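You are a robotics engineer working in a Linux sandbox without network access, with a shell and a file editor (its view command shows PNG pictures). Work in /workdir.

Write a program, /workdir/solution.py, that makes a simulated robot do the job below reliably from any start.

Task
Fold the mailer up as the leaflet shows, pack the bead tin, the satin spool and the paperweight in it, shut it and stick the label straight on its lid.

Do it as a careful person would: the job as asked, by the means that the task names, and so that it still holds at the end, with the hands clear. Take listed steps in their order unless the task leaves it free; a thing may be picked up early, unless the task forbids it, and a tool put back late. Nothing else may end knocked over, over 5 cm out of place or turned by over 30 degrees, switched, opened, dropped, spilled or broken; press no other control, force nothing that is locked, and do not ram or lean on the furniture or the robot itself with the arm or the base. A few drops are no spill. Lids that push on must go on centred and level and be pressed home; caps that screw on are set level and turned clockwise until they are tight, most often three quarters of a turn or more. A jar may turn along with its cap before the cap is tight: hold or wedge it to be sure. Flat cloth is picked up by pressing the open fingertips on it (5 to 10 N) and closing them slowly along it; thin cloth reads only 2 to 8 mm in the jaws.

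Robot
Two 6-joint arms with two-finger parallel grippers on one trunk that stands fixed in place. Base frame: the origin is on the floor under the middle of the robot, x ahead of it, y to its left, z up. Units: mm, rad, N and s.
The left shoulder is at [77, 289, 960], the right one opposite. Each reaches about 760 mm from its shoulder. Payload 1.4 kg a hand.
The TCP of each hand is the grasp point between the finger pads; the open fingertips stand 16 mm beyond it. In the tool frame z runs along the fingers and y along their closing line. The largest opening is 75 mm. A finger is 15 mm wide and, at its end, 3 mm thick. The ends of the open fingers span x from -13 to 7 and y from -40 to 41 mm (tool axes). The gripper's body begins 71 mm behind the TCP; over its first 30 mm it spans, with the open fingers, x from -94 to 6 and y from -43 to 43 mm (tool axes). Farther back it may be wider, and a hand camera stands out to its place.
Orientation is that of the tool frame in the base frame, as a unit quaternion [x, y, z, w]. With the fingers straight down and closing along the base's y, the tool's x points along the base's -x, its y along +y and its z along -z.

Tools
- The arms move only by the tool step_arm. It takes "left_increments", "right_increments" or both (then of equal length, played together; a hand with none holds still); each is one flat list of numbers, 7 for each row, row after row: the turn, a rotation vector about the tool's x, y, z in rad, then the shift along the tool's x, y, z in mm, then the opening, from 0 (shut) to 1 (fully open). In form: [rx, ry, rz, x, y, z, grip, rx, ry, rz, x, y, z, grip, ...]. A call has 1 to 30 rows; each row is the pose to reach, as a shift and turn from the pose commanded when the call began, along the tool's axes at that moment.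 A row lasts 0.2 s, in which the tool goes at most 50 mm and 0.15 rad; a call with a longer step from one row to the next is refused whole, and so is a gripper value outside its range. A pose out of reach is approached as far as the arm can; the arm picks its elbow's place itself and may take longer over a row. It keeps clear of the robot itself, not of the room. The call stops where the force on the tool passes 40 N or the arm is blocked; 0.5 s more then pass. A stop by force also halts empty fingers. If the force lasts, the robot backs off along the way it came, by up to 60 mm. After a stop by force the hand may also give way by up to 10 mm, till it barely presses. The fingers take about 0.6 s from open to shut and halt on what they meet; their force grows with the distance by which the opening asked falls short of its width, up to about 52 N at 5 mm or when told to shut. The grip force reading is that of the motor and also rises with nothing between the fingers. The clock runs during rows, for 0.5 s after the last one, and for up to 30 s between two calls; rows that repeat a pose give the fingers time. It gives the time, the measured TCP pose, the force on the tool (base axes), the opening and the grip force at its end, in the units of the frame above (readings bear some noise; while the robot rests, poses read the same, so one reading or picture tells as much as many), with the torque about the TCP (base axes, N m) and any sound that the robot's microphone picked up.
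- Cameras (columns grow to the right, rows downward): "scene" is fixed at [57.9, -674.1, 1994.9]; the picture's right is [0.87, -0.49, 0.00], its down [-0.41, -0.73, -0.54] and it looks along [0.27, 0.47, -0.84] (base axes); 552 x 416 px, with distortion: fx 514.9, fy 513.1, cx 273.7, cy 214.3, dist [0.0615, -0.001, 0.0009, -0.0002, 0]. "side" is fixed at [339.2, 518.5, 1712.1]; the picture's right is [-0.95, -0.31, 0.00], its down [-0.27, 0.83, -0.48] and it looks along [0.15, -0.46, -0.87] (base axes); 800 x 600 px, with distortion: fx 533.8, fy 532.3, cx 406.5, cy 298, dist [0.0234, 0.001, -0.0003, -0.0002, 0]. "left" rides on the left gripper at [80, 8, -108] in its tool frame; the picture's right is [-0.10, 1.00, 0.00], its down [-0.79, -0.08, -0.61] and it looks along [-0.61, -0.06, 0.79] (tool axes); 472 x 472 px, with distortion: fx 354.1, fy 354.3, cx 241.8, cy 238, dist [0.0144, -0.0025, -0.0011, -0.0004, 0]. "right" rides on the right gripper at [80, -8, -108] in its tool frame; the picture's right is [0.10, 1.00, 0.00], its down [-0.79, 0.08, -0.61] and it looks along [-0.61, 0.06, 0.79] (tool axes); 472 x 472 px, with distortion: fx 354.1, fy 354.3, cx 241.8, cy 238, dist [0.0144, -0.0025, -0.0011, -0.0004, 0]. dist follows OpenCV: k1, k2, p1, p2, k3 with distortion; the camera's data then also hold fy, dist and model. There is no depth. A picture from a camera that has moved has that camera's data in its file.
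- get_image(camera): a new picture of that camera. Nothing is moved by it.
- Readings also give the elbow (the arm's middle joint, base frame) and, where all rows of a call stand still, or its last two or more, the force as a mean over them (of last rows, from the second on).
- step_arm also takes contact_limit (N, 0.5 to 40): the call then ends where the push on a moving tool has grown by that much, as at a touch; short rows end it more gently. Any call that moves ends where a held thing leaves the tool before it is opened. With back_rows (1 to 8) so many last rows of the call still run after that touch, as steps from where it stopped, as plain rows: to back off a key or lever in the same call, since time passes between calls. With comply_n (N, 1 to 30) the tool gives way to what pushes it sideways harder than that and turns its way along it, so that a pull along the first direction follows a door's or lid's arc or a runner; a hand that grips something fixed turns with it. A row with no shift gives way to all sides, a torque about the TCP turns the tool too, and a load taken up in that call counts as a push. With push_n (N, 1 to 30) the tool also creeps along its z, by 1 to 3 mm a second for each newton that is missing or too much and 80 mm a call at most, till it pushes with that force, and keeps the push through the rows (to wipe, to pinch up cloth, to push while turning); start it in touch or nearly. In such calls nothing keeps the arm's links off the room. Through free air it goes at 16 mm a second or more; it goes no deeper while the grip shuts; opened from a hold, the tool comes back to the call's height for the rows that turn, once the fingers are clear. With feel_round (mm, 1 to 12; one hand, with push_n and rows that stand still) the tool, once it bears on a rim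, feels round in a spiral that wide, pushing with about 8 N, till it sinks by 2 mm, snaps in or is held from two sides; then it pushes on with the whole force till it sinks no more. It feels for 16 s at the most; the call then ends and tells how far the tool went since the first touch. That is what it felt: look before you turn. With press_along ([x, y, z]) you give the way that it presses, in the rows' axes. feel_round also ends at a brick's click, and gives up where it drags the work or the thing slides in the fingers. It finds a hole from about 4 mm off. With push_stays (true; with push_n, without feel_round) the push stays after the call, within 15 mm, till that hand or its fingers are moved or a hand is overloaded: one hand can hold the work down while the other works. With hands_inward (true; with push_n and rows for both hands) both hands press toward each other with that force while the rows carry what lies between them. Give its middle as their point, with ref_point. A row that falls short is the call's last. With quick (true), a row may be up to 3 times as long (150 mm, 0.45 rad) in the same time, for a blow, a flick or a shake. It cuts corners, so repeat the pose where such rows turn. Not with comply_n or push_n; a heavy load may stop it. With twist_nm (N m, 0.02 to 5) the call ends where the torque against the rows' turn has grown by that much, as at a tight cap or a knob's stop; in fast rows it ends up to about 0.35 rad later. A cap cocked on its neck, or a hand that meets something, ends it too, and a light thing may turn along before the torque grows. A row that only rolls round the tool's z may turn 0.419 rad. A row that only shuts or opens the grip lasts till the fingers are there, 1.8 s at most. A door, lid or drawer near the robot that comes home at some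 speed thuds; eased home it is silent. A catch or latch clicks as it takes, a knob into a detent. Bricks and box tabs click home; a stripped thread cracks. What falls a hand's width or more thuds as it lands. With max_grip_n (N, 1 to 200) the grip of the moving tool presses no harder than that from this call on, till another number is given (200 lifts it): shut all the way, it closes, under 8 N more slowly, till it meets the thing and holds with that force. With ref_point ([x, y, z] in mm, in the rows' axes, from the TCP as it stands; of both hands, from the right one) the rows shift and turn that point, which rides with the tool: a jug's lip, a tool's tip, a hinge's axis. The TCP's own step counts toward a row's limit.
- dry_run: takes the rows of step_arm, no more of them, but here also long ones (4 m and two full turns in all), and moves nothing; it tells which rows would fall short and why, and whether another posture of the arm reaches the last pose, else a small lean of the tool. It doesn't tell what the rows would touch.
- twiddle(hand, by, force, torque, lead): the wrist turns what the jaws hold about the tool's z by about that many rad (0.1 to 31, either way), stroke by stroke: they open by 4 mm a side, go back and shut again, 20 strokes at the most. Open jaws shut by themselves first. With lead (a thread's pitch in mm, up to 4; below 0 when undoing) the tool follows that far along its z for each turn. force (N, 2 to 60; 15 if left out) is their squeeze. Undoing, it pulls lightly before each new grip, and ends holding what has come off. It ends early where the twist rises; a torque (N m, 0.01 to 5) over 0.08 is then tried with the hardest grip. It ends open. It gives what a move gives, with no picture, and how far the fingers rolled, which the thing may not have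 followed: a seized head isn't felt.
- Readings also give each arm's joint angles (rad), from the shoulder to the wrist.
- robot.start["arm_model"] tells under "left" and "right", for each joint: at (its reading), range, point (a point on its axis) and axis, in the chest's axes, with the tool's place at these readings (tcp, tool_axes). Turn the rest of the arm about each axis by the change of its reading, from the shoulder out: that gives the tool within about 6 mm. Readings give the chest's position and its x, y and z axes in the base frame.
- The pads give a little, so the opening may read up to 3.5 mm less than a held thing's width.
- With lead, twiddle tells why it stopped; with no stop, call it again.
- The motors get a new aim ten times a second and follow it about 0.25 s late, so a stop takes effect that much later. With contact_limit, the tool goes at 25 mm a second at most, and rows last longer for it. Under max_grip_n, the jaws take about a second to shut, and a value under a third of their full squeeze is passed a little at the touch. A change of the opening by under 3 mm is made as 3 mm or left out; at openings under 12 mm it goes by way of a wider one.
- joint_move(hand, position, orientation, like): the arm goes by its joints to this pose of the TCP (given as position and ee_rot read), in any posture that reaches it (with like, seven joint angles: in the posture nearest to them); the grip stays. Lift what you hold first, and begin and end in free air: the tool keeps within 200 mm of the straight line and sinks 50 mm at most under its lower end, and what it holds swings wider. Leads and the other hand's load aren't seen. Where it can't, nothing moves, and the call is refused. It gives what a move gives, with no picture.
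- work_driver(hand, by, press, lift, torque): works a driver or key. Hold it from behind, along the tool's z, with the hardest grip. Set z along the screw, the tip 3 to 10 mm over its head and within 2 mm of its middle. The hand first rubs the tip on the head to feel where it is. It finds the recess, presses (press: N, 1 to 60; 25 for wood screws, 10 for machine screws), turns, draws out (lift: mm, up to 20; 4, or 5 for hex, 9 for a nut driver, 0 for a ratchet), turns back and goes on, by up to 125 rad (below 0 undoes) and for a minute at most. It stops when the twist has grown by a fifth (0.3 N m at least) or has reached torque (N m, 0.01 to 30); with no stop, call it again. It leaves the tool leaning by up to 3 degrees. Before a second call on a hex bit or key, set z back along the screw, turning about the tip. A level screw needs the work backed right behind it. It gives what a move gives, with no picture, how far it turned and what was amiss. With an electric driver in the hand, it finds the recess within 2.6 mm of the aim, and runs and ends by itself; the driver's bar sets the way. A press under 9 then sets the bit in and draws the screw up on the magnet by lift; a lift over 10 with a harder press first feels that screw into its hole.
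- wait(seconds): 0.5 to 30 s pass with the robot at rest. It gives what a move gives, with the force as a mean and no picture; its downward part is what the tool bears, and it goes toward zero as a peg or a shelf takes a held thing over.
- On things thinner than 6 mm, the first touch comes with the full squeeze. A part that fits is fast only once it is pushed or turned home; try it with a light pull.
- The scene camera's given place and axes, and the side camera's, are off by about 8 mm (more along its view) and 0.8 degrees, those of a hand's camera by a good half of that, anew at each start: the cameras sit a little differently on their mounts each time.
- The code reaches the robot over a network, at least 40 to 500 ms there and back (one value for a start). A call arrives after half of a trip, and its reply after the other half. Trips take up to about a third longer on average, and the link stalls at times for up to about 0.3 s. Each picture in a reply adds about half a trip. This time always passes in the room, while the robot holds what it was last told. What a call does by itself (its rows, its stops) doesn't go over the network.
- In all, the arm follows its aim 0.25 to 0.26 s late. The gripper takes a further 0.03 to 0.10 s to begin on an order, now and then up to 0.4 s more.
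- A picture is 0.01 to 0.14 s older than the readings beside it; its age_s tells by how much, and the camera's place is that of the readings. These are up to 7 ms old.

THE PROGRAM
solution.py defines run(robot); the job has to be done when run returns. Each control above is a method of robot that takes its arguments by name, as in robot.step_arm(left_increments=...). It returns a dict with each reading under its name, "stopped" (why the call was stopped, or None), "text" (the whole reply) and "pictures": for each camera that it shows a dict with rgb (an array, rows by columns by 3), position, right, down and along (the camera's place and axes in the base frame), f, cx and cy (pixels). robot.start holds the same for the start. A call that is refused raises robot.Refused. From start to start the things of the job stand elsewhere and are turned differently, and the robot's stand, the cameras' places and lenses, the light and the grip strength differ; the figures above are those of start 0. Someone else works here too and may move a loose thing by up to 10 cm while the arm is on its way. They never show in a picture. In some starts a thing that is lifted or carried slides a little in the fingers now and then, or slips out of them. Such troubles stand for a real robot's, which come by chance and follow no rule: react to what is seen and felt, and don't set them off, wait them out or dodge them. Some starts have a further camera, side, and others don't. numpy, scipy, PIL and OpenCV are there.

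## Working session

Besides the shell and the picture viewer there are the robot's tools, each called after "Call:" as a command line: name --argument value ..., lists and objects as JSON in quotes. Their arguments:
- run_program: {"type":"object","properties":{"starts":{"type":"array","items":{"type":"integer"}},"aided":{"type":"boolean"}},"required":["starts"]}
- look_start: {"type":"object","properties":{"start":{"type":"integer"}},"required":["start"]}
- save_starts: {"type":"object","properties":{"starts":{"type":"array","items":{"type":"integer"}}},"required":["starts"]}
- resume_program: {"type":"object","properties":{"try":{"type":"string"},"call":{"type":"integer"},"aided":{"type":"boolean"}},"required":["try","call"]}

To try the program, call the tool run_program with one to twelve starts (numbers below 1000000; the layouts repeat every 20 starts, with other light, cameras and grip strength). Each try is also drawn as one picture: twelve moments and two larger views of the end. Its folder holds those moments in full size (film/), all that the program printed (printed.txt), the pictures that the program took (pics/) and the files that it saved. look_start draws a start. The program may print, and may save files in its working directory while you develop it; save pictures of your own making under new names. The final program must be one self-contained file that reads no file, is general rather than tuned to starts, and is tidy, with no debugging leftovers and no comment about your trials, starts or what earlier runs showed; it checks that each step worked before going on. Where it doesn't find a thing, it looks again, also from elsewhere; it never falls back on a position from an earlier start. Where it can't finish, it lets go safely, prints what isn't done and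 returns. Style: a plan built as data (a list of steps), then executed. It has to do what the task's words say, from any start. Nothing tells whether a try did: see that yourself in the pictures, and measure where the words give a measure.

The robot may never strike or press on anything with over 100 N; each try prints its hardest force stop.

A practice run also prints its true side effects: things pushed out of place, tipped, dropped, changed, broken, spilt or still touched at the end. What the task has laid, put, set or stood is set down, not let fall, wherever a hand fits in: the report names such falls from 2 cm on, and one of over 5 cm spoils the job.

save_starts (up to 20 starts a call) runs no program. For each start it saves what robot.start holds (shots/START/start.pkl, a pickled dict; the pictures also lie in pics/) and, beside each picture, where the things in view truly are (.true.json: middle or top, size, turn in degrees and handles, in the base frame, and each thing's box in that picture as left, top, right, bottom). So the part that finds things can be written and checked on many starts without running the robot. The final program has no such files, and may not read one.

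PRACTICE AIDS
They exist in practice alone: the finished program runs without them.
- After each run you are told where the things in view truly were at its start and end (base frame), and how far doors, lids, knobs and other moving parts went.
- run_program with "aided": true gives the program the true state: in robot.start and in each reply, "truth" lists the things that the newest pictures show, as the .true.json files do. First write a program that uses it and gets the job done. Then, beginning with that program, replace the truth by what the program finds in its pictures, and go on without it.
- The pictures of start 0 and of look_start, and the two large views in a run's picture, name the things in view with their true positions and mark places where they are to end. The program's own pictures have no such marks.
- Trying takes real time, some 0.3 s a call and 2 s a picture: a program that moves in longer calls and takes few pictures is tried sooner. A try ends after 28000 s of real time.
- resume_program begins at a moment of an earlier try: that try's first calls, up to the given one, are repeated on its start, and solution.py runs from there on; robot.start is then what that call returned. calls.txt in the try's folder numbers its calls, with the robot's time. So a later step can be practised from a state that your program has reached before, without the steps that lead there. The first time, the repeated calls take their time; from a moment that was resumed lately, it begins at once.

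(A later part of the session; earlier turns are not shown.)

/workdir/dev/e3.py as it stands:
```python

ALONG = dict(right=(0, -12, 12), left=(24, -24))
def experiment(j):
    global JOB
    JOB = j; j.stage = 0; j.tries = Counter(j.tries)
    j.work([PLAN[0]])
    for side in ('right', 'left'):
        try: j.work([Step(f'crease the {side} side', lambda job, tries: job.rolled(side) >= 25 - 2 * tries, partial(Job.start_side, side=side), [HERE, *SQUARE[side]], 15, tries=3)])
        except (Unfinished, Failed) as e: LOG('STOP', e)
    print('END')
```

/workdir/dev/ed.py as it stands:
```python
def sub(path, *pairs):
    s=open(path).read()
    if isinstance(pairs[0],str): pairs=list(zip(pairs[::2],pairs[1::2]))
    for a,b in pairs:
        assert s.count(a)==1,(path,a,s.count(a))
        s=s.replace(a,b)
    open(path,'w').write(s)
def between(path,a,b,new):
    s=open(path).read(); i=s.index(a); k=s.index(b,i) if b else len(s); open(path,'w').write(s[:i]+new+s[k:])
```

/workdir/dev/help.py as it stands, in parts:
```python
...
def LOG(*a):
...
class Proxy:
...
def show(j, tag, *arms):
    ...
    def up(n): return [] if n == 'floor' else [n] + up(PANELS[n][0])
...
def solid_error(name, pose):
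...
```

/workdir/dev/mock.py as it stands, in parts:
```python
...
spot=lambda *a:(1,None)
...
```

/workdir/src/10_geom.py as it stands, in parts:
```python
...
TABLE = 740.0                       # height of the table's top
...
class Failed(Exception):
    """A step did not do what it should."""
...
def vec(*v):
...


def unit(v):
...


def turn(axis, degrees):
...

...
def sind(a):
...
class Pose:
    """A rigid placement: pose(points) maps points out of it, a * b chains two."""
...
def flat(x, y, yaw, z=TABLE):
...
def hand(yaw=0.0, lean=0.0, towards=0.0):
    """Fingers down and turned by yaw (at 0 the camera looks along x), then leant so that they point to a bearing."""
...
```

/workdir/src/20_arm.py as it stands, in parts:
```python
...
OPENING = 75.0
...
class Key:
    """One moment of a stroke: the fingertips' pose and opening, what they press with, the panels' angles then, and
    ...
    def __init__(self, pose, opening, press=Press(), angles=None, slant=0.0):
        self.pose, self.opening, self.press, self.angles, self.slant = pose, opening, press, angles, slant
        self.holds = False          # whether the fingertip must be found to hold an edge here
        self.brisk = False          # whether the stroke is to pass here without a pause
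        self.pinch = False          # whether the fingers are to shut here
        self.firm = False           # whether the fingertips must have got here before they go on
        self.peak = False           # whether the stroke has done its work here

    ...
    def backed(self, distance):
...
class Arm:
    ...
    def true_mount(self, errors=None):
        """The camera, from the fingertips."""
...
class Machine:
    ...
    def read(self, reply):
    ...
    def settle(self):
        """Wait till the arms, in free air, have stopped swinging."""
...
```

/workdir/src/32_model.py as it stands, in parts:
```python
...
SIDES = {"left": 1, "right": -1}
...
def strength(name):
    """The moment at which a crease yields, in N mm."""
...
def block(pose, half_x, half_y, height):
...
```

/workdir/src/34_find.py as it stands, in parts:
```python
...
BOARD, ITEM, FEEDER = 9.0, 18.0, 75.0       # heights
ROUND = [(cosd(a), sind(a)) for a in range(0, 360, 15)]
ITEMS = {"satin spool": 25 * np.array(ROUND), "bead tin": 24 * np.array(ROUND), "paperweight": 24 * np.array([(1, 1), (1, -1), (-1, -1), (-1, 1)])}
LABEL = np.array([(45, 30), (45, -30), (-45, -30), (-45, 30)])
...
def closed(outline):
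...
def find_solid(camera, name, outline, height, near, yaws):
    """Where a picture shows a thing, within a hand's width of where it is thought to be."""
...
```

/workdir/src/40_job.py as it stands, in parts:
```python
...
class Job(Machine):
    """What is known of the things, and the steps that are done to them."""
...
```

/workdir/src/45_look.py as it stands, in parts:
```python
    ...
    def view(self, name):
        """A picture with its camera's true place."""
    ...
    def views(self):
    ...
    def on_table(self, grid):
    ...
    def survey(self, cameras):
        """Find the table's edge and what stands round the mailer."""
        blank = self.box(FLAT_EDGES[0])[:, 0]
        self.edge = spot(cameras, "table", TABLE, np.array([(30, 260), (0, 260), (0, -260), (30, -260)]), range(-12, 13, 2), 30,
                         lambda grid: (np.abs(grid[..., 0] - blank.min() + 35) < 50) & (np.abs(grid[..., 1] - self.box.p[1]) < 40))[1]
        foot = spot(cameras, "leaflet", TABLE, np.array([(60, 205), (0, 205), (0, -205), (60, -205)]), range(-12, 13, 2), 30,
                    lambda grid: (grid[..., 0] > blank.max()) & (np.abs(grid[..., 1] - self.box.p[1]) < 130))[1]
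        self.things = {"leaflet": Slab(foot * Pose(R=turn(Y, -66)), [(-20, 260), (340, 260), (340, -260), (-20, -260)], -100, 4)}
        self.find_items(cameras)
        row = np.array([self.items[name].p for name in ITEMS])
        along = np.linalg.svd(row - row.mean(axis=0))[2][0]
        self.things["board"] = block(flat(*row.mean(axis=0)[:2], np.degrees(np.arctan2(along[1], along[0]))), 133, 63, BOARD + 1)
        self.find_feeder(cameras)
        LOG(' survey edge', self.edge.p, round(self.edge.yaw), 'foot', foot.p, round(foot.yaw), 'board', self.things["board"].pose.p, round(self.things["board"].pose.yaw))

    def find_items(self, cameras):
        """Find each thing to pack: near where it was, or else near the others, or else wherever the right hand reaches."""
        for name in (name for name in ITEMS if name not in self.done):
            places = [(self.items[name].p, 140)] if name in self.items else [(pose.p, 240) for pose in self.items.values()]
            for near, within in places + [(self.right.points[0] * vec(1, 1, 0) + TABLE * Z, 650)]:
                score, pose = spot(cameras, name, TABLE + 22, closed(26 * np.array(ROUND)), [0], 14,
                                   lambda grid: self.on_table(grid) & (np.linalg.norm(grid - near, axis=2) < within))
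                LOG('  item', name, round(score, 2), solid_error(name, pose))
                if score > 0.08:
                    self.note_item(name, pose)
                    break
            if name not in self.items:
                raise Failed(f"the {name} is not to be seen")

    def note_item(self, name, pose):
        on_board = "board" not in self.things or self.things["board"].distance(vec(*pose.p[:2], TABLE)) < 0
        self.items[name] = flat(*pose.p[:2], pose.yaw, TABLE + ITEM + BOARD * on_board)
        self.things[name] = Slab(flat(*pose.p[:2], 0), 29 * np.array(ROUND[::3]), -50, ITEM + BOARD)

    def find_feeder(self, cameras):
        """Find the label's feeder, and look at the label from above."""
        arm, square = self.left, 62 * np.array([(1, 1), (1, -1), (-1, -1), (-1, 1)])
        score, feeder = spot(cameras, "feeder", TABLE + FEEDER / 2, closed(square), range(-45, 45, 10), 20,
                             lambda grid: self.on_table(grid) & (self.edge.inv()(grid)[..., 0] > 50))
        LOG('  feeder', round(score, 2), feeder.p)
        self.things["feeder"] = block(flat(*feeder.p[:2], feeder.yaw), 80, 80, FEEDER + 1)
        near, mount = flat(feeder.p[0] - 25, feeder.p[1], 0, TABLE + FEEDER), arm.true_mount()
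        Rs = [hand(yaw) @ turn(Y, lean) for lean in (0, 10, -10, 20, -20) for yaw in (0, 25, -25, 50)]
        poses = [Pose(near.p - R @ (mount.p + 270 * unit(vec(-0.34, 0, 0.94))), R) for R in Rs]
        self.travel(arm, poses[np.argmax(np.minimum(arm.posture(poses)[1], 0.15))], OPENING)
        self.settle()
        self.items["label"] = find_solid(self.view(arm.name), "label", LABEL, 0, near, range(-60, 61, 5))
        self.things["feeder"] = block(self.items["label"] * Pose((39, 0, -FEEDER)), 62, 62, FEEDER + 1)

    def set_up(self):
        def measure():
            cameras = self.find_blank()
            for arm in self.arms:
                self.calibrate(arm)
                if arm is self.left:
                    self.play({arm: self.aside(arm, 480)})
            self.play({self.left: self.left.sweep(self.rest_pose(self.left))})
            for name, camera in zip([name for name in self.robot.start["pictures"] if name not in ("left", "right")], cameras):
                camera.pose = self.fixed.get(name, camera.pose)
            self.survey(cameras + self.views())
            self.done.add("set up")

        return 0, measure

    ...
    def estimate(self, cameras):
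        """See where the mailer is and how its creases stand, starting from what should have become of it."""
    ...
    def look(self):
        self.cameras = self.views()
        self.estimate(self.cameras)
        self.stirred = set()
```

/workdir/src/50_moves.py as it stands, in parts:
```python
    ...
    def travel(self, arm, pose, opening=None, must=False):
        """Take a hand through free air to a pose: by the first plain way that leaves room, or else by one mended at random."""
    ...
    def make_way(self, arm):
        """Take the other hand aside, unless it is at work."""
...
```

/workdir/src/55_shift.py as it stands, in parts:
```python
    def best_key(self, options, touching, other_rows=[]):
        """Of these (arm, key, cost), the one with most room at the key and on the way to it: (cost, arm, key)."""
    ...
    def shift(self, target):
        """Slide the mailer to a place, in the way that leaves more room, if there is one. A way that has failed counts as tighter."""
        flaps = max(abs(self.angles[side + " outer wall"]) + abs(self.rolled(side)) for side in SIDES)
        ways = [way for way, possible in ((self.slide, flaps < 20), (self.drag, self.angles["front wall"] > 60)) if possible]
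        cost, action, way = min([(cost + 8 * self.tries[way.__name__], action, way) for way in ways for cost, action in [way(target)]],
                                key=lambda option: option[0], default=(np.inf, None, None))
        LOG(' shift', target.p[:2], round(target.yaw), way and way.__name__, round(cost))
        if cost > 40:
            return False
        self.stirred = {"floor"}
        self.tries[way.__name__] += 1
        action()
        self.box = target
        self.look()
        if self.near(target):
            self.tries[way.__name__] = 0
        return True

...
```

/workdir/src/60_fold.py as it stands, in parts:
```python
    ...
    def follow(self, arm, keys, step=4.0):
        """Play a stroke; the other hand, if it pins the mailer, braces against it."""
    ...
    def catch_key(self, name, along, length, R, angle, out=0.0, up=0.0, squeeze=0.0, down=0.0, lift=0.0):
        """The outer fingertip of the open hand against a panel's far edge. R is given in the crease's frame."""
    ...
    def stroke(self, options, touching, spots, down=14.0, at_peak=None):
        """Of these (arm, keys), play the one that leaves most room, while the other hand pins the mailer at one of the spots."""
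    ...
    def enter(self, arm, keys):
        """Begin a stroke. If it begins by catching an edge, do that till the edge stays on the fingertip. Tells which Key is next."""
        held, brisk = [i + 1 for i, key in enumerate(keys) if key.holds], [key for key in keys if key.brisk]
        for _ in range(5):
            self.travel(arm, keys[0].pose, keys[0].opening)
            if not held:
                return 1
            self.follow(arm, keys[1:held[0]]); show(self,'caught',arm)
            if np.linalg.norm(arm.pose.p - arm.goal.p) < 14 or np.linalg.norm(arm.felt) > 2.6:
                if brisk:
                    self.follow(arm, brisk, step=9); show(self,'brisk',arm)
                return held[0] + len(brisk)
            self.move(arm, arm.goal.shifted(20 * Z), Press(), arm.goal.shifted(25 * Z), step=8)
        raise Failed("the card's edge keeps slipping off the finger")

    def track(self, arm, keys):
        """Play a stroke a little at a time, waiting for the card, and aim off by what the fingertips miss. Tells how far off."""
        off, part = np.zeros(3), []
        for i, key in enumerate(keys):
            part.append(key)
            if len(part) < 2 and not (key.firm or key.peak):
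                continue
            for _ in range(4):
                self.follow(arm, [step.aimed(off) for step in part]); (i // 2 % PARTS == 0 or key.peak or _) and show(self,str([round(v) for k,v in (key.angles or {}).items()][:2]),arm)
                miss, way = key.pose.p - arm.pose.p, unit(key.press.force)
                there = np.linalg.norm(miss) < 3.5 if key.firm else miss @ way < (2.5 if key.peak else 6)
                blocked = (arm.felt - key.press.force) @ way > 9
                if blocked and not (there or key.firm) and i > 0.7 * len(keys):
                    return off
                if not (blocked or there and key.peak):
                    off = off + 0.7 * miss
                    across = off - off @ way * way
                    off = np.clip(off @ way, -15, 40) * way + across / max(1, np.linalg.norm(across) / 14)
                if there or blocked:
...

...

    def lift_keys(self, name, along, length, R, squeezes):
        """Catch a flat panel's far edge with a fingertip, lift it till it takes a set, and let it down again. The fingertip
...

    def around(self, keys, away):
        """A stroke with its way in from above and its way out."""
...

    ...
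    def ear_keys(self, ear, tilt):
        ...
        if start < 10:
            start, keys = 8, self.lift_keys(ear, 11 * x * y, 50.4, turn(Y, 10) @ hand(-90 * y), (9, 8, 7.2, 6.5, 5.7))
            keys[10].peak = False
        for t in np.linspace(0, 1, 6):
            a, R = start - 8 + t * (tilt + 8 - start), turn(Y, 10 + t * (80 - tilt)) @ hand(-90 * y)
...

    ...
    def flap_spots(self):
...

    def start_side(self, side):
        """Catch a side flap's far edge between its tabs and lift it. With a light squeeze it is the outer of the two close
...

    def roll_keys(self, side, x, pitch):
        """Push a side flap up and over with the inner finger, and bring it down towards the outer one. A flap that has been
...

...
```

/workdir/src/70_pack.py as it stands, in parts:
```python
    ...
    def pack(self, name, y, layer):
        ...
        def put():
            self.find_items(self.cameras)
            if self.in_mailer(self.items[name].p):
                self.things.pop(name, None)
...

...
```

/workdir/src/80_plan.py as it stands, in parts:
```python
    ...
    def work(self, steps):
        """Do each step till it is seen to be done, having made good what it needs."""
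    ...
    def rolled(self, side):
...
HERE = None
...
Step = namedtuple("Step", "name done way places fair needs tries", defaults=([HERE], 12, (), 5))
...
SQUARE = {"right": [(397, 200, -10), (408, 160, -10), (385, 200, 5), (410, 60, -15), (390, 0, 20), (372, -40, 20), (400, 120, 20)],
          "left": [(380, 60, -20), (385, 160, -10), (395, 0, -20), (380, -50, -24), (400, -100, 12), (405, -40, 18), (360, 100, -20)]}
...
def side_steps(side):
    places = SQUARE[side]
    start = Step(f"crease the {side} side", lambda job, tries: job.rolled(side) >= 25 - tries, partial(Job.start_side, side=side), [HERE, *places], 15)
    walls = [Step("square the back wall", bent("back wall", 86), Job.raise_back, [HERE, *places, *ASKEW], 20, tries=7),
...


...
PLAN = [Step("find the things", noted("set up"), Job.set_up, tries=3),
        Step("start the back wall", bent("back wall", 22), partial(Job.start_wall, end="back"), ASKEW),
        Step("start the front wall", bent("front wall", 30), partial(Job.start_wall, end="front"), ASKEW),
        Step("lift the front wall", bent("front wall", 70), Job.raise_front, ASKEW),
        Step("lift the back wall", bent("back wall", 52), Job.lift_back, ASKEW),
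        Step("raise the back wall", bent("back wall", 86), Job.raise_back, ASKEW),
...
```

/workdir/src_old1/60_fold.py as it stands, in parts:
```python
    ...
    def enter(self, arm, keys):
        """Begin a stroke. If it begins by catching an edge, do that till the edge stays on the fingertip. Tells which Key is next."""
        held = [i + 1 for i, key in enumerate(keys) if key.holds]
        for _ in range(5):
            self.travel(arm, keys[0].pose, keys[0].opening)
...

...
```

```bash
cd /workdir && export OMP_NUM_THREADS=1 OPENBLAS_NUM_THREADS=1 && cp -r src /tmp/src_1600 && python3 - <<'E'
exec(open('dev/ed.py').read())
sub('src/55_shift.py', "way and way.__name__, round(cost))", "way and way.__name__, round(min(cost, 999)))")
sub('src/20_arm.py', "        self.brisk = False          # whether the stroke is to pass here without a pause\n", "        self.loose = False          # whether the fingertips may pass here as they happen to\n")
f='src/60_fold.py'
sub(f, """        held, brisk = [i + 1 for i, key in enumerate(keys) if key.holds], [key for key in keys if key.brisk]
""", """        held = [i + 1 for i, key in enumerate(keys) if key.holds]
""", """                if brisk:
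                    self.follow(arm, brisk, step=9); show(self,'brisk',arm)
                return held[0] + len(brisk)
""", """                return held[0]
""", "            if len(part) < 2 and not (key.firm or key.peak):", "            if key.loose or len(part) < 2 and not (key.firm or key.peak):",
"""            start, keys = 8, self.lift_keys(ear, 11 * x * y, 50.4, turn(Y, 10) @ hand(-90 * y), (9, 8, 7.2, 6.5, 5.7))
            keys[10].peak = False
""", """            start, keys = 8, self.lift_keys(ear, 11 * x * y, 50.4, turn(Y, 10) @ hand(-90 * y), 28, 10)
""")
between(f, "    def lift_keys(", "    def around(", '''    def lift_keys(self, name, along, length, R, peak, rest):
        """Catch a flat panel's far edge with a fingertip, lift it till it takes a slight set, and let it down again."""
        key, lift = partial(self.catch_key, name, along, length, R), strength(name) / length
        keys = [key(0, 5, 30), key(0, 5, 5), key(0, 5), key(0, 5, 0, 0, 4), key(0, 0, 0, 11, 4), key(0, 0, 0, 11, 4)]
        for a in range(0, peak + 1, 7):
            keys.append(key(a, 0, 0, np.interp(a, (0, 7, 28), (9, 8, 5.7)), 0, lift * min(1, a / 14)))
            keys[-1].holds = a == 21
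        return keys + [key(a, 0, 0, 2) for a in np.linspace(peak, rest, 4)[1:]] + [key(rest), key(rest, 7)]

''')
between(f, "    def start_side(", "    def roll_keys(", '''    def crease_keys(self, side, along):
        """Get the outer finger under a side flap's far edge, and fold the flap up. Under a light squeeze it is the outer
        of the two close creases that gives; were it the inner one, the tabs would not reach their slots."""
        def key(a, out, squeeze=0.0, load=0.0):
            R, drop = turn(Y, np.interp(a, (10, 40), (15, 25))) @ hand(-90 * s), min(7, 68 * sind(a))
            return self.catch_key(top, along, 68, R, a, out - drop / 3, -drop, squeeze, 2 * (drop < 7), load * strength(top) / 68)

        s, top, start, keys = SIDES[side], side + " wall top", self.rolled(side), []
        if start < 6:
            start, keys = 4, self.lift_keys(side + " inner wall", along, 61.4, turn(Y, 13) @ hand(-90 * s), 35, 4)
        keys = (keys or [key(start, 9).backed(35)]) + [key(start, 9), key(start, 9), key(start, 0, 3)]
        keys += [key(a, 0, np.interp(a, (55, 84), (3.2, 1.5)), min(1, (a - start) / 25)) for a in np.linspace(start, 84, 12)]
        for step in keys[-18:-1]:
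            step.loose = True
        keys[-1].peak = True
        return keys + [key(60, 0), key(40, 6), key(40, 6).backed(45)]

    def start_side(self, side):
        return self.stroke([(getattr(self, side), self.crease_keys(side, along)) for along in ALONG[side]], [side + " inner wall"], self.flap_spots(), 16)

''')
sub('src/80_plan.py', "job.rolled(side) >= 25 - tries", "job.rolled(side) >= 25 - 2 * tries")
f='src/45_look.py'
sub(f, """(0, -205), (60, -205)]), range(-12, 13, 2), 30,""", """(0, -205), (60, -205)]), range(-20, 21, 2), 30,""")
between(f, "    def find_items(", "    def note_item(", '''    def find_item(self, cameras, name, near, within, least):
        score, pose = spot(cameras, name, TABLE + 22, closed(26 * np.array(ROUND)), [0], 14,
                           lambda grid: self.on_table(grid) & (np.linalg.norm((grid - near)[..., :2], axis=2) < within))
        LOG('  item', name, round(score, 2), solid_error(name, pose))
        if score > least:
            self.note_item(name, pose)
        return score > least

    def find_items(self, cameras):
        """Find each thing to pack: near the others, or else wherever the right hand reaches."""
        self.items = {}
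        for name in ITEMS:
            places = [(pose.p, 240) for pose in self.items.values()] + [(self.right.points[0], 650)]
            if not any(self.find_item(cameras, name, near, within, 0.08) for near, within in places):
                raise Failed(f"the {name} is not to be seen")

    def overlook(self, arm, point):
        """A picture that a hand takes from above a point."""
        Rs = [hand(yaw) @ turn(Y, lean) for lean in (0, 10, -10, 20, -20) for yaw in (0, 25, -25, 50, -50)]
        poses = [Pose(point - R @ (arm.true_mount().p + distance * unit(vec(-0.34, 0, 0.94))), R) for distance in (270, 330) for R in Rs]
        self.travel(arm, self.best_key([(arm, Key(pose, OPENING), i / 20) for i, pose in enumerate(poses)], [], None)[2].pose, OPENING)
        self.settle()
        return self.view(arm.name)

    def seek_item(self, wanted):
        """Look for a thing from above, where it was and then round about, and note where its neighbours are by now."""
        near = self.items[wanted].p
        self.make_way(self.right)
        for offset in (0 * X, -90 * Y, 90 * X, -90 * X, 90 * Y):
            camera = self.overlook(self.right, near + offset)
            if wanted in [name for name in ITEMS if name not in self.done and self.find_item([camera], name, self.items[name].p, 220, 0.17)]:
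                return
        raise Failed(f"the {wanted} is not to be seen")

''')
between(f, "        near, mount = flat(feeder.p[0] - 25", "        self.things[\"feeder\"] = block(self.items", '''        near = flat(feeder.p[0] - 25, feeder.p[1], 0, TABLE + FEEDER)
        self.items["label"] = find_solid(self.overlook(self.left, near.p), "label", LABEL, 0, near, range(-60, 61, 5))
''')
sub(f, "        arm, square = self.left, 62 * np.array", "        square = 62 * np.array",
"""        self.cameras = self.views()
        self.estimate(self.cameras)
""", """        self.estimate(self.views())
""")
sub('src/70_pack.py', "            self.find_items(self.cameras)\n", "            self.seek_item(name)\n")
E
grep -n 'cameras' src/40_job.py src/7*.py dev/help.py dev/mock.py dev/e1.py | cut -c1-170; grep -n 'find_items' dev/*.py | cut -c1-200; cat src/40_job.py src/75_lid.py src/78_label.py
```

```text
src/40_job.py:16:        self.fixed = {}             # the fixed cameras' true places
src/78_label.py:17:        self.find_feeder(self.cameras)
src/78_label.py:55:        reds = np.concatenate([camera.sample(camera.tint[..., 0], grid)[camera.sample(camera.free, grid) > 0] for camera in self.cameras])
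dev/help.py:173:def dev_estimate(j, cameras):
dev/help.py:176:    D = dict(prior=state(j), cams=[(n, j.robot.n - len(cameras) + 1 + i, c.pose.p, c.pose.R) for i, (n, c) in enumerate(zip(('left', 'right', *j.fixed), c
dev/help.py:178:        mark = j.robot.n - len(cameras) + 1; m = j.robot.truth['mailer']; box = j.off * flat(*m['centre'][:2], m['yaw'] + 90)
dev/help.py:182:        pickle.dump(D, open(f'look_{j.looks:02d}.pkl', 'wb')); SEE(j, cameras)
dev/help.py:225:    if j.resumed: j.cameras = j.views()
dev/mock.py:53:Job.find_items=Job.find_feeder=lambda j,c:None


# ---------------------------------------------------------------- the job

class Job(Machine):
    """What is known of the things, and the steps that are done to them."""

    def __init__(self, robot):
        super().__init__(robot)
        self.box = None             # the mailer's pose
        self.angles = dict.fromkeys(PANELS, 0.0)
        self.stirred = set()        # the panels that have been worked on since the last look
        self.edge = None            # the table's near edge
        self.things = {}            # what else stands on the table, as something to keep clear of
        self.items = {}             # the poses of the tops of the things to pack, and of the label
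        self.fixed = {}             # the fixed cameras' true places
        self.woods = {}             # how each camera shows the bare table
        self.rests = {}
        self.holder, self.down = None, 0    # the hand that pins the mailer, and how hard
        self.done = set()           # what has been done that no look can tell
        self.tries = Counter()

    # ------------------------------------------------------------ shutting

    def fold_tuck(self):
        places = [(arm, "tuck", (267, arm.side * y)) for arm in self.arms for y in (0, 25)]
        return self.push(places, "tuck", 158, "lid", ((24, 1), (24, -1), (0, 0)), dwell=2, down=3)

    def fold_wing(self, side):
        """Push at the wing's foot, where that does not tip the lid."""
        s, wing = 1 if side == "left" else -1, side + " lid wing"
        places = [(getattr(self, side), wing, (x, s * y)) for x, y in ((150, 114), (156, 119))]
        return self.push(places, wing, 171, "front wall", ((24, 1), (24, -1), (0, 0)), lambda a, load: {"lid": self.angles["lid"] + load * np.interp(a, (20, 100, 150), (6, 0, -2))}, dwell=1 if self.angles[wing] < 60 else 8, down=6)

    def straighten_wing(self, side):
        """A wing that has been bent before its time is in the way of the side's flap."""
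        wing = side + " lid wing"
        places = [(getattr(self, side), wing, (x, SIDES[side] * y)) for x, y in ((150, 114), (165, 122), (185, 122))]
        return self.push(places, wing, -22, "lid", ((24, 1), (24, -1), (0, 0)), down=3)

    def shut_keys(self, y, yaw, first_lean):
        """Take the fold between lid and tuck flap in the open jaws, swing it down so that the flap passes inside the front
        wall, and then press the lid home with the rear finger."""
        low, bent, tucked, keys = self.angles["lid"], self.angles["tuck"], 117, []
        lids = [low] * 5 + [*np.linspace(low, max(low, 50), 2 + int(max(0, 50 - low) / 7))[1:], 56, 62, 68]
        tucks = [*np.linspace(bent - 14, tucked - 6, 5), *[tucked] * (len(lids) - 5)]
        states = [(lid, tuck, np.interp(lid, (0, 60), (first_lean, 36)), 0) for lid, tuck in zip(lids, tucks)]
        states += [(68, 105, 25, 4), (68, 105, 14, 11), (68, 105, 5, 20), (70, 104, 0, 28), (74, 102, 0, 28), (78, 100, 0, 28), (84, 95, 0, 28), (90, 90, 0, 28), (92, 90, 0, 28)]
        for lid, tuck, lean, wider in states:
            poses = panel_poses(self.box, {**self.angles, "lid": lid, "tuck": tuck})
            R = self.box.R @ turn(Y, -lean) @ hand(yaw)
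            back, on_lid, on_tuck = R[:, 1] * np.sign(R[:, 1] @ self.box.R[:, 0]), poses["lid"].R[:, 2], poses["tuck"].R[:, 2]
            if not wider:
                front = poses["tuck"]((221.5 + 36, y, 0))
                opening = max((front - poses["lid"].p) @ on_lid / -(back @ on_lid), (poses["lid"]((222.5, y, 0)) - front) @ back)
                opening += np.interp(tuck, (bent - 14, tucked - 6), (8, 0))
                rear, grasp = front + opening * back, (poses["lid"].inv()(front + opening * back), opening)
                bending = max(0, tuck - bent) / (peak_for(bent) - bent) * strength("tuck") / 36
                force = bending * on_tuck + np.interp(lid - low, (0, 10), (0, strength("lid") / (grasp[0][0] - 117))) * on_lid
            else:
                rear, opening = poses["lid"](grasp[0]), min(72, grasp[1] + wider)
                force = np.interp(lid, (68, 84, 92), (3, 4, 9)) * on_lid
            keys.append(Key(Pose(rear - opening / 2 * back, R), opening, Press(force), {"lid": lid, "tuck": tuck}))
            keys[-1].firm = not wider and lid in (50, 68)
        keys[-3].peak = True
        return [keys[0].backed(25)] + keys + [keys[-1].backed(5), keys[-1].backed(50)]

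    def shut(self):
        def close():
            self.stirred = {"lid", "tuck", "left lid wing", "right lid wing"}
            self.make_way(arm)
            self.travel(arm, keys[0].pose, keys[0].opening)
            off = self.track(arm, keys[1:-4])
            self.follow(arm, [key.aimed(off) for key in keys[-4:-2] + keys[-3:-2] * 4]); show(self, 'pressed', arm)
            self.follow(arm, keys[-2:], step=7); show(self, 'off')
            self.angles.update(lid=90, tuck=90)
            self.leave(arm)

        options = [(arm, self.shut_keys(y * arm.side, yaw, lean)) for lean in (-4, 4, 12) for arm in self.arms for y in (0, 15) for yaw in (-90, 90)]
        costs = [16 - min(16, self.rate(arm, keys, ["lid", "tuck"])[0]) for arm, keys in options]
        LOG('  shut', np.round(costs))
        arm, keys = options[int(np.argmin(costs))]
        return min(costs), close

    def press_lid(self):
        """Press the lid's front edge down till the fingertips are level with the rim."""
        def press():
            self.stirred = {"lid"}
            self.pin(arm, key, 12)
            self.move(arm, *[key.pose] * 5); show(self, 'pressed', arm)
            if arm.pose.p[2] < key.pose.p[2] + 6:
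                self.angles.update(lid=90, tuck=90)
                self.done.add("lid")
            self.unpin(arm, key)

        cost, arm, key = self.dab_key(-32, self.arms)
        return cost, press

    # ------------------------------------------------------------ labelling

    def label_key(self):
        """How well, and in what Key, the left hand can take the label by its free end and lay it on the lid."""
        arm, lid = self.left, self.box * Pose((0, 0, WALL + CARD))
        grips = [Pose((-15 - 13 * cosd(pitch), 0, 13 * sind(pitch)), turn(Y, pitch - 90) @ hand(yaw) @ turn(Y, spin))
                 for pitch in (20, 27, 34, 41, 48) for yaw in (-90, 90) for spin in range(-60, 61, 15)]
        rows, joints = self.key_rows(arm, [Key(lid * grip.shifted(d), 0) for d in ((-40, 0, 12), (0, 0, 0), (12, 0, 45), (12, 0, 85)) for grip in grips])
        later = np.min([100 * joints, *self.room(arm, rows, touching=LID_PANELS).values()], axis=0).reshape(4, -1).min(axis=0)
        later = np.minimum(later, 100 * arm.posture([self.items["label"] * grip.shifted((20, 0, 85)) for grip in grips])[1])
        options = [(arm, Key(self.items["label"] * grip, 56), -12 * grip.R[2, 2] + 8 * abs(grip.R[1, 2]) + 2 * max(0, 8 - room)) for grip, room in zip(grips, later)]
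        return self.best_key(options, ["feeder"])[::2]

    def peel(self):
        """Pinch the label's free end and lift it off its feeder. Tells where the fingertips hold it."""
        self.find_feeder(self.cameras)
        arm, label, key = self.left, self.items["label"], self.label_key()[1]
        grip = label.inv() * key.pose
        key = self.reach(arm, key); show(self, 'at', arm); zoom(self, 'at', label.p)
        self.move(arm, 0.0, *[key.pose] * 6); show(self, 'shut', arm); zoom(self, 'shut', label.p)
        LOG('  held', label.inv()(arm.pose.p), grip.p, grip.R[:, 2])
        self.move(arm, key.pose.shifted(label.R @ vec(8, 0, 40)), key.pose.shifted(label.R @ vec(20, 0, 85)), step=4); show(self, 'up', arm); zoom(self, 'up', label.p)
        return grip

    def dab_key(self, x, arms):
        """How well, by which hand and in what Key two fingertips can best bear on the lid."""
        keys = [(arm, Key(self.box * Pose((x, 0, WALL + CARD + 6 * abs(R[2, 0])), R), 30), 5 * (1 + R[2, 2]) + abs(yaw) / 30)
                for arm in arms for yaw in (-90, -45, 0, 45, 90) for lean in (0, 15, -15, 30, -30) for R in [hand(yaw) @ turn(Y, lean)]]
        return self.best_key(keys, ["lid"], None if len(arms) == 1 else [])

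    def lay(self, grip):
        """Set the label's far end on the lid, let the rest down after it, and hold it there while the left hand lets go."""
        def at(a, up=0):
            return self.box * grip.shifted((60 - 60 * cosd(a), 0, WALL + CARD + up + 60 * sind(a)))

        arm, slope = self.left, np.degrees(np.arccos(abs(grip.R[2, 1]))) + 7
        arm.load = 55.0
        self.travel(arm, at(slope, 45))
        arm.load = 0.0
        self.move(arm, *[at(slope, 12)] * 2, step=5); show(self, 'over', arm); zoom(self, 'over', self.box((0, 0, 65)))
        off = at(slope, 12).p - arm.pose.p
        self.move(arm, *[at(a).shifted(off) for a in (*np.linspace(slope, 0, 5), 0)], step=3); show(self, 'lay', arm); zoom(self, 'lay', self.box((0, 0, 65)), 110, 'right', *self.fixed)
        pin = self.dab_key(18, [self.right])[2]
        self.pin(self.right, pin, 8); show(self, 'pin', self.right); zoom(self, 'pin', self.box((0, 0, 65)))
        here = arm.goal
        self.move(arm, 14, *[here] * 4, *[here.shifted(self.box.R @ vec(-d, 0, 4 + d / 5)) for d in (15, 40)], step=3); show(self, 'out', arm); zoom(self, 'out', self.box((0, 0, 65)))
        self.leave(arm)
        self.unpin(self.right, pin)
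        self.leave(self.right)

    def labelled(self):
        """Whether the last look showed the middle of the lid white, and no longer pink."""
        grid = self.box(np.array([[(x, y, WALL + CARD) for x in range(-30, 31, 5)] for y in range(-20, 21, 5)]))
        reds = np.concatenate([camera.sample(camera.tint[..., 0], grid)[camera.sample(camera.free, grid) > 0] for camera in self.cameras])
        return np.median(reds) < 0.05

    def lay_label(self):
        return self.label_key()[0], lambda: self.lay(self.peel())

    def press_label(self):
        def dab():
            for x in (30, 0, -30):
                self.pin(arm, key.shifted(x * self.box.R[:, 0]), 10); show(self, 'dab', arm)
                self.unpin(arm, key)
            self.leave(arm); zoom(self, 'end', self.box((0, 0, 65)))
            self.done.add("label pressed")

        cost, arm, key = self.dab_key(0, self.arms)
        return cost, dab
```

```bash
cd /workdir && export OMP_NUM_THREADS=1 OPENBLAS_NUM_THREADS=1 && python3 - <<'E'
exec(open('dev/ed.py').read())
f='src/45_look.py'
sub(f, """        self.estimate(self.views())
""", """        self.cameras = self.views()
        self.estimate(self.cameras)
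""", "for offset in (0 * X, -90 * Y, 90 * X, -90 * X, 90 * Y):", "for offset in ROUND_ABOUT:",
'''        """Find the label's feeder, and look at the label from above."""\n''', '')
between(f, "        near = flat(feeder.p[0] - 25", "    def set_up(", '''        self.see_label(flat(feeder.p[0] - 25, feeder.p[1], 0, TABLE + FEEDER))

    def see_label(self, near):
        """Look for the label from above, where it should be and then round about."""
        for offset in ROUND_ABOUT:
            with suppress(Failed):
                self.items["label"] = find_solid(self.overlook(self.left, near.p + offset), "label", LABEL, 0, near, range(-60, 61, 5))
                self.things["feeder"] = block(self.items["label"] * Pose((39, 0, -FEEDER)), 62, 62, FEEDER + 1)
                return
        raise Failed("the label is not to be seen")

''')
sub('src/78_label.py', "        self.find_feeder(self.cameras)\n", '        self.see_label(self.items["label"])\n')
sub('src/34_find.py', "ITEMS = {", "ROUND_ABOUT = 90 * np.array([(0, 0, 0), -Y, X, -X, Y])\nITEMS = {")
sub('src/40_job.py', "        self.woods = {} ", "        self.cameras = []           # the pictures of the last look\n        self.woods = {} ")
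E
sed -n 35,75p dev/mock.py | cut -c1-220; cat build.sh; cat dev/e1.py
```

```text
    def get_image(s,camera): return dict(text='',pictures={camera:s.start['pictures'][camera]})
MOCK=True
Arm.pose=property(lambda a:a.goal)
import json,glob
N=int(sys.argv[1]) if len(sys.argv)>1 else 14
T={}
for f in glob.glob(f'/workdir/shots/{N%20}/pics/*.true.json'):
    for t in json.load(open(f))['things']: T[t['name']]=t
def mock_set_up(j):
    def f():
        m=T['mailer']; j.box=flat(*m['centre'][:2],m['yaw']+90); fe,b=LAYOUTS[N%20]
        j.edge=flat(j.box.p[0]-165,0,0); foot=flat(j.box(FLAT_EDGES[0])[:,0].max()+25,j.box.p[1],0)
        j.things={'leaflet':Slab(foot * Pose(R=turn(Y, -66)), [(-20, 260), (340, 260), (340, -260), (-20, -260)], -100, 4),'board':block(flat(*b),133,63,10),'feeder':block(flat(*fe),62,62,76)}
        for n in ITEMS: j.note_item(n,flat(*T[n]['centre'][:2],T[n]['yaw']))
        j.items['label']=flat(*fe,815)*Pose((-39,0,0)); j.done.add('set up')
    return 0,f
PLAN[0]=PLAN[0]._replace(way=mock_set_up)
Job.view=lambda j,n:Camera(j.robot.start['pictures'][n])
Job.find_items=Job.find_feeder=lambda j,c:None
spot=lambda *a:(1,None)
Job.see_item=lambda j,n,near:near
_reply=Mock.reply
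def reply(s):
    r=_reply(s)
    if s.arms[1].grip==0: r['right_opening']=48
    return r
Mock.reply=reply
_nib=Job.nibble
def nib(j,arm):
    _nib(j,arm); j.done.add(arm.name+' tabs')
Job.nibble=nib
Job.labelled=lambda j:j.tries['lay the label on the lid']>0
import time; t0=time.time()
m=Mock(N); run(m)
L=open('log.txt').read() if os.path.exists('log.txt') else ''
print('mock',N,'t',round(m.t),'cpu',round(time.time()-t0), L[L.find('Traceback'):][-900:] if 'Traceback' in L or 'Error' in L or 'Failed' in L else 'ok')
#!/bin/bash
# build.sh exp.py [run checkpoint] : library + dev helpers + experiment
cd /workdir; cat src/[0-8]*.py dev/help.py "$1" > solution.py
if [ -n "$2" ]; then python3 - "$2" "$3" >> solution.py <<'P'
import sys,pickle,base64,zlib,glob
f=glob.glob(f'runs/{sys.argv[1]}*/ck_{sys.argv[2]}.pkl');assert len(f)==1,f
b=open(f[0],'rb').read();print('\nRESUME =',repr(base64.b64encode(zlib.compress(b))))
print('resume',f[0].split('/')[1],'call',pickle.loads(b)['n'],file=sys.stderr)
P
fi
python3 -m py_compile solution.py

def experiment(j):
    whole(j)
```

```bash
cd /workdir && export OMP_NUM_THREADS=1 OPENBLAS_NUM_THREADS=1 && python3 - <<'E'
exec(open('dev/ed.py').read())
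sub('dev/mock.py', "Job.find_items=Job.find_feeder=lambda j,c:None\n", "Job.find_item=lambda j,*a:True\nfind_solid=lambda cam,name,o,h,near,y:near\n")
open('dev/e3.py','w').write('''
ALONG = dict(right=(0, -12, 12), left=(24, -24))
_follow = Job.follow
def follow(j, arm, keys, step=4.0):
    if len(keys) < 15: return _follow(j, arm, keys, step)
    n = len(keys) - 18
    for part in ([keys[:1], keys[1:6], keys[6:8]] if n > 0 else []) + [keys[max(0, n + 3) if n > 0 else 0:-9], keys[-9:-6], keys[-6:-3], keys[-3:]]:
        if part: _follow(j, arm, part, step); show(j, 'a' + str([round(v) for v in part[-1].angles.values()]), arm)
Job.follow = follow
def experiment(j):
    global JOB
    JOB = j; j.stage = 0; j.tries = Counter(j.tries)
    j.work([PLAN[0]])
    for side in ('right', 'left'):
        try: j.work([Step(f'crease the {side} side', lambda job, tries: job.rolled(side) >= 25 - 2 * tries, partial(Job.start_side, side=side), [HERE, *SQUARE[side]], 15, tries=3)])
        except (Unfinished, Failed) as e: LOG('STOP', e)
    for name in ITEMS:
        try: j.seek_item(name)
        except Failed as e: LOG('STOP', e)
    print('END')
''')
E
python3 - <<'E'
# key count check
print(len(range(0,36,7))+6+3+2, 'phase 1 keys; after holds:', len(range(0,36,7))+6+3+2-10, '+3+12')
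E
```

```text
17 phase 1 keys; after holds: 7 +3+12
```

```bash
cd /workdir && export OMP_NUM_THREADS=1 OPENBLAS_NUM_THREADS=1 && python3 - <<'E'
exec(open('dev/ed.py').read())
sub('src/60_fold.py', "        for step in keys[-18:-1]:\n", "        for step in keys[:-1]:\n")
sub('dev/e3.py', """    n = len(keys) - 18
    for part in ([keys[:1], keys[1:6], keys[6:8]] if n > 0 else []) + [keys[max(0, n + 3) if n > 0 else 0:-9], keys[-9:-6], keys[-6:-3], keys[-3:]]:
""", """    for part in (keys[:-20], keys[-20:-13], keys[-13:-9], keys[-9:-6], keys[-6:-3], keys[-3:]):
""")
E
./build.sh dev/e3.py && (MD=/tmp/mock1 python3 dev/mock.py 9 & MD=/tmp/mock2 python3 dev/mock.py 1; wait); grep -E '^##|stroke|option|shift|best_key|!!|STOP' /tmp/mock1/log.txt | cut -c1-150
```

```text
END
mock 1 t 114 cpu 6 ok
crease the left side: the hands have no room for it
crease the left side: the hands have no room for it
crease the left side: the hands have no room for it
END
mock 9 t 70 cpu 12 ok
## find the things 0 call 0
  option None None 0
## crease the right side 0 call 3
  stroke ['right inner wall'] (np.float64(14.28057251966009), 1) (np.float64(14.28057251966009), 'board') [(14, 'board', 1), (13, 'board', 0), (12, 'b
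  option [413. 211.] -7 1.7
## crease the left side 0 call 19
  stroke ['left inner wall'] (-inf,) () [(-29, 'feeder', 0), (-100, 'reach', 1)]
  option [413. 211.] -7 inf
  stroke ['left inner wall'] (np.float64(-10.08664494741231), 0) (np.float64(-10.08664494741231), 'feeder') [(-10, 'feeder', 0), (-100, 'reach', 1)]
  option [380. 180.] -20 26.1
  stroke ['left inner wall'] (np.float64(-7.934299211332728), 0) (np.float64(-7.934299211332728), 'feeder') [(-8, 'feeder', 0), (-10, 'feeder', 1)]
  option [385. 170.] -10 23.9
  stroke ['left inner wall'] (-inf,) () [(-100, 'reach', 0), (-100, 'reach', 1)]
  option [395. 180.] -20 inf
  stroke ['left inner wall'] (-inf,) () [(-100, 'reach', 0), (-100, 'reach', 1)]
  option [380. 190.] -24 inf
  stroke ['left inner wall'] (16, 0) (np.float64(22.30773033391749), 'feeder') [(22, 'feeder', 0), (-10, 'feeder', 1)]
  option [400. 160.] 12 0
 shift [400. 160.] 12 None 999
  stroke ['left inner wall'] (-inf,) () [(-29, 'feeder', 0), (-100, 'reach', 1)]
!!  crease the left side the hands have no room for it
## crease the left side 1 call 20
  stroke ['left inner wall'] (-inf,) () [(-29, 'feeder', 0), (-100, 'reach', 1)]
  option [413. 211.] -7 inf
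  stroke ['left inner wall'] (np.float64(-10.054803830912988), 0) (np.float64(-10.054803830912988), 'feeder') [(-10, 'feeder', 0), (-100, 'reach', 1)]
  option [380. 180.] -20 26.1
  stroke ['left inner wall'] (np.float64(-7.920354986891133), 0) (np.float64(-7.920354986891133), 'feeder') [(-8, 'feeder', 0), (-10, 'feeder', 1)]
  option [385. 170.] -10 23.9
  stroke ['left inner wall'] (-inf,) () [(-100, 'reach', 0), (-100, 'reach', 1)]
  option [395. 180.] -20 inf
  stroke ['left inner wall'] (-inf,) () [(-100, 'reach', 0), (-100, 'reach', 1)]
  option [380. 190.] -24 inf
  stroke ['left inner wall'] (16, 0) (np.float64(22.31844999140533), 'feeder') [(22, 'feeder', 0), (-9, 'feeder', 1)]
  option [400. 160.] 12 0
 shift [400. 160.] 12 None 999
  stroke ['left inner wall'] (-inf,) () [(-29, 'feeder', 0), (-100, 'reach', 1)]
!!  crease the left side the hands have no room for it
## crease the left side 2 call 21
  stroke ['left inner wall'] (np.float64(-10.022965024851146), 0) (np.float64(-10.022965024851146), 'feeder') [(-10, 'feeder', 0), (-100, 'reach', 1)]
  option [380. 180.] -20 26.0
  stroke ['left inner wall'] (np.float64(-7.906138198768198), 0) (np.float64(-7.906138198768198), 'feeder') [(-8, 'feeder', 0), (-10, 'feeder', 1)]
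  option [385. 170.] -10 23.9
  stroke ['left inner wall'] (-inf,) () [(-100, 'reach', 0), (-100, 'reach', 1)]
  option [395. 180.] -20 inf
  stroke ['left inner wall'] (-inf,) () [(-100, 'reach', 0), (-100, 'reach', 1)]
  option [380. 190.] -24 inf
  stroke ['left inner wall'] (16, 0) (np.float64(22.32920358327916), 'feeder') [(22, 'feeder', 0), (-9, 'feeder', 1)]
  option [400. 160.] 12 0
 shift [400. 160.] 12 None 999
  stroke ['left inner wall'] (-inf,) () [(-29, 'feeder', 0), (-100, 'reach', 1)]
!!  crease the left side the hands have no room for it
STOP could not crease the left side
  best_key 0.2 right [  -3.8 -297.6  156.8] [-0.7  0.7  0.   0.7  0.7  0.   0.   0.  -1. ]
  best_key 0.5 right [  53.4 -307.3  152.7] [-1.  -0.1 -0.2 -0.1  1.   0.   0.2  0.  -1. ]
  best_key 1.0 right [ 119.1 -295.2  144.8] [-0.9 -0.1 -0.3 -0.1  1.   0.   0.3  0.  -0.9]
```

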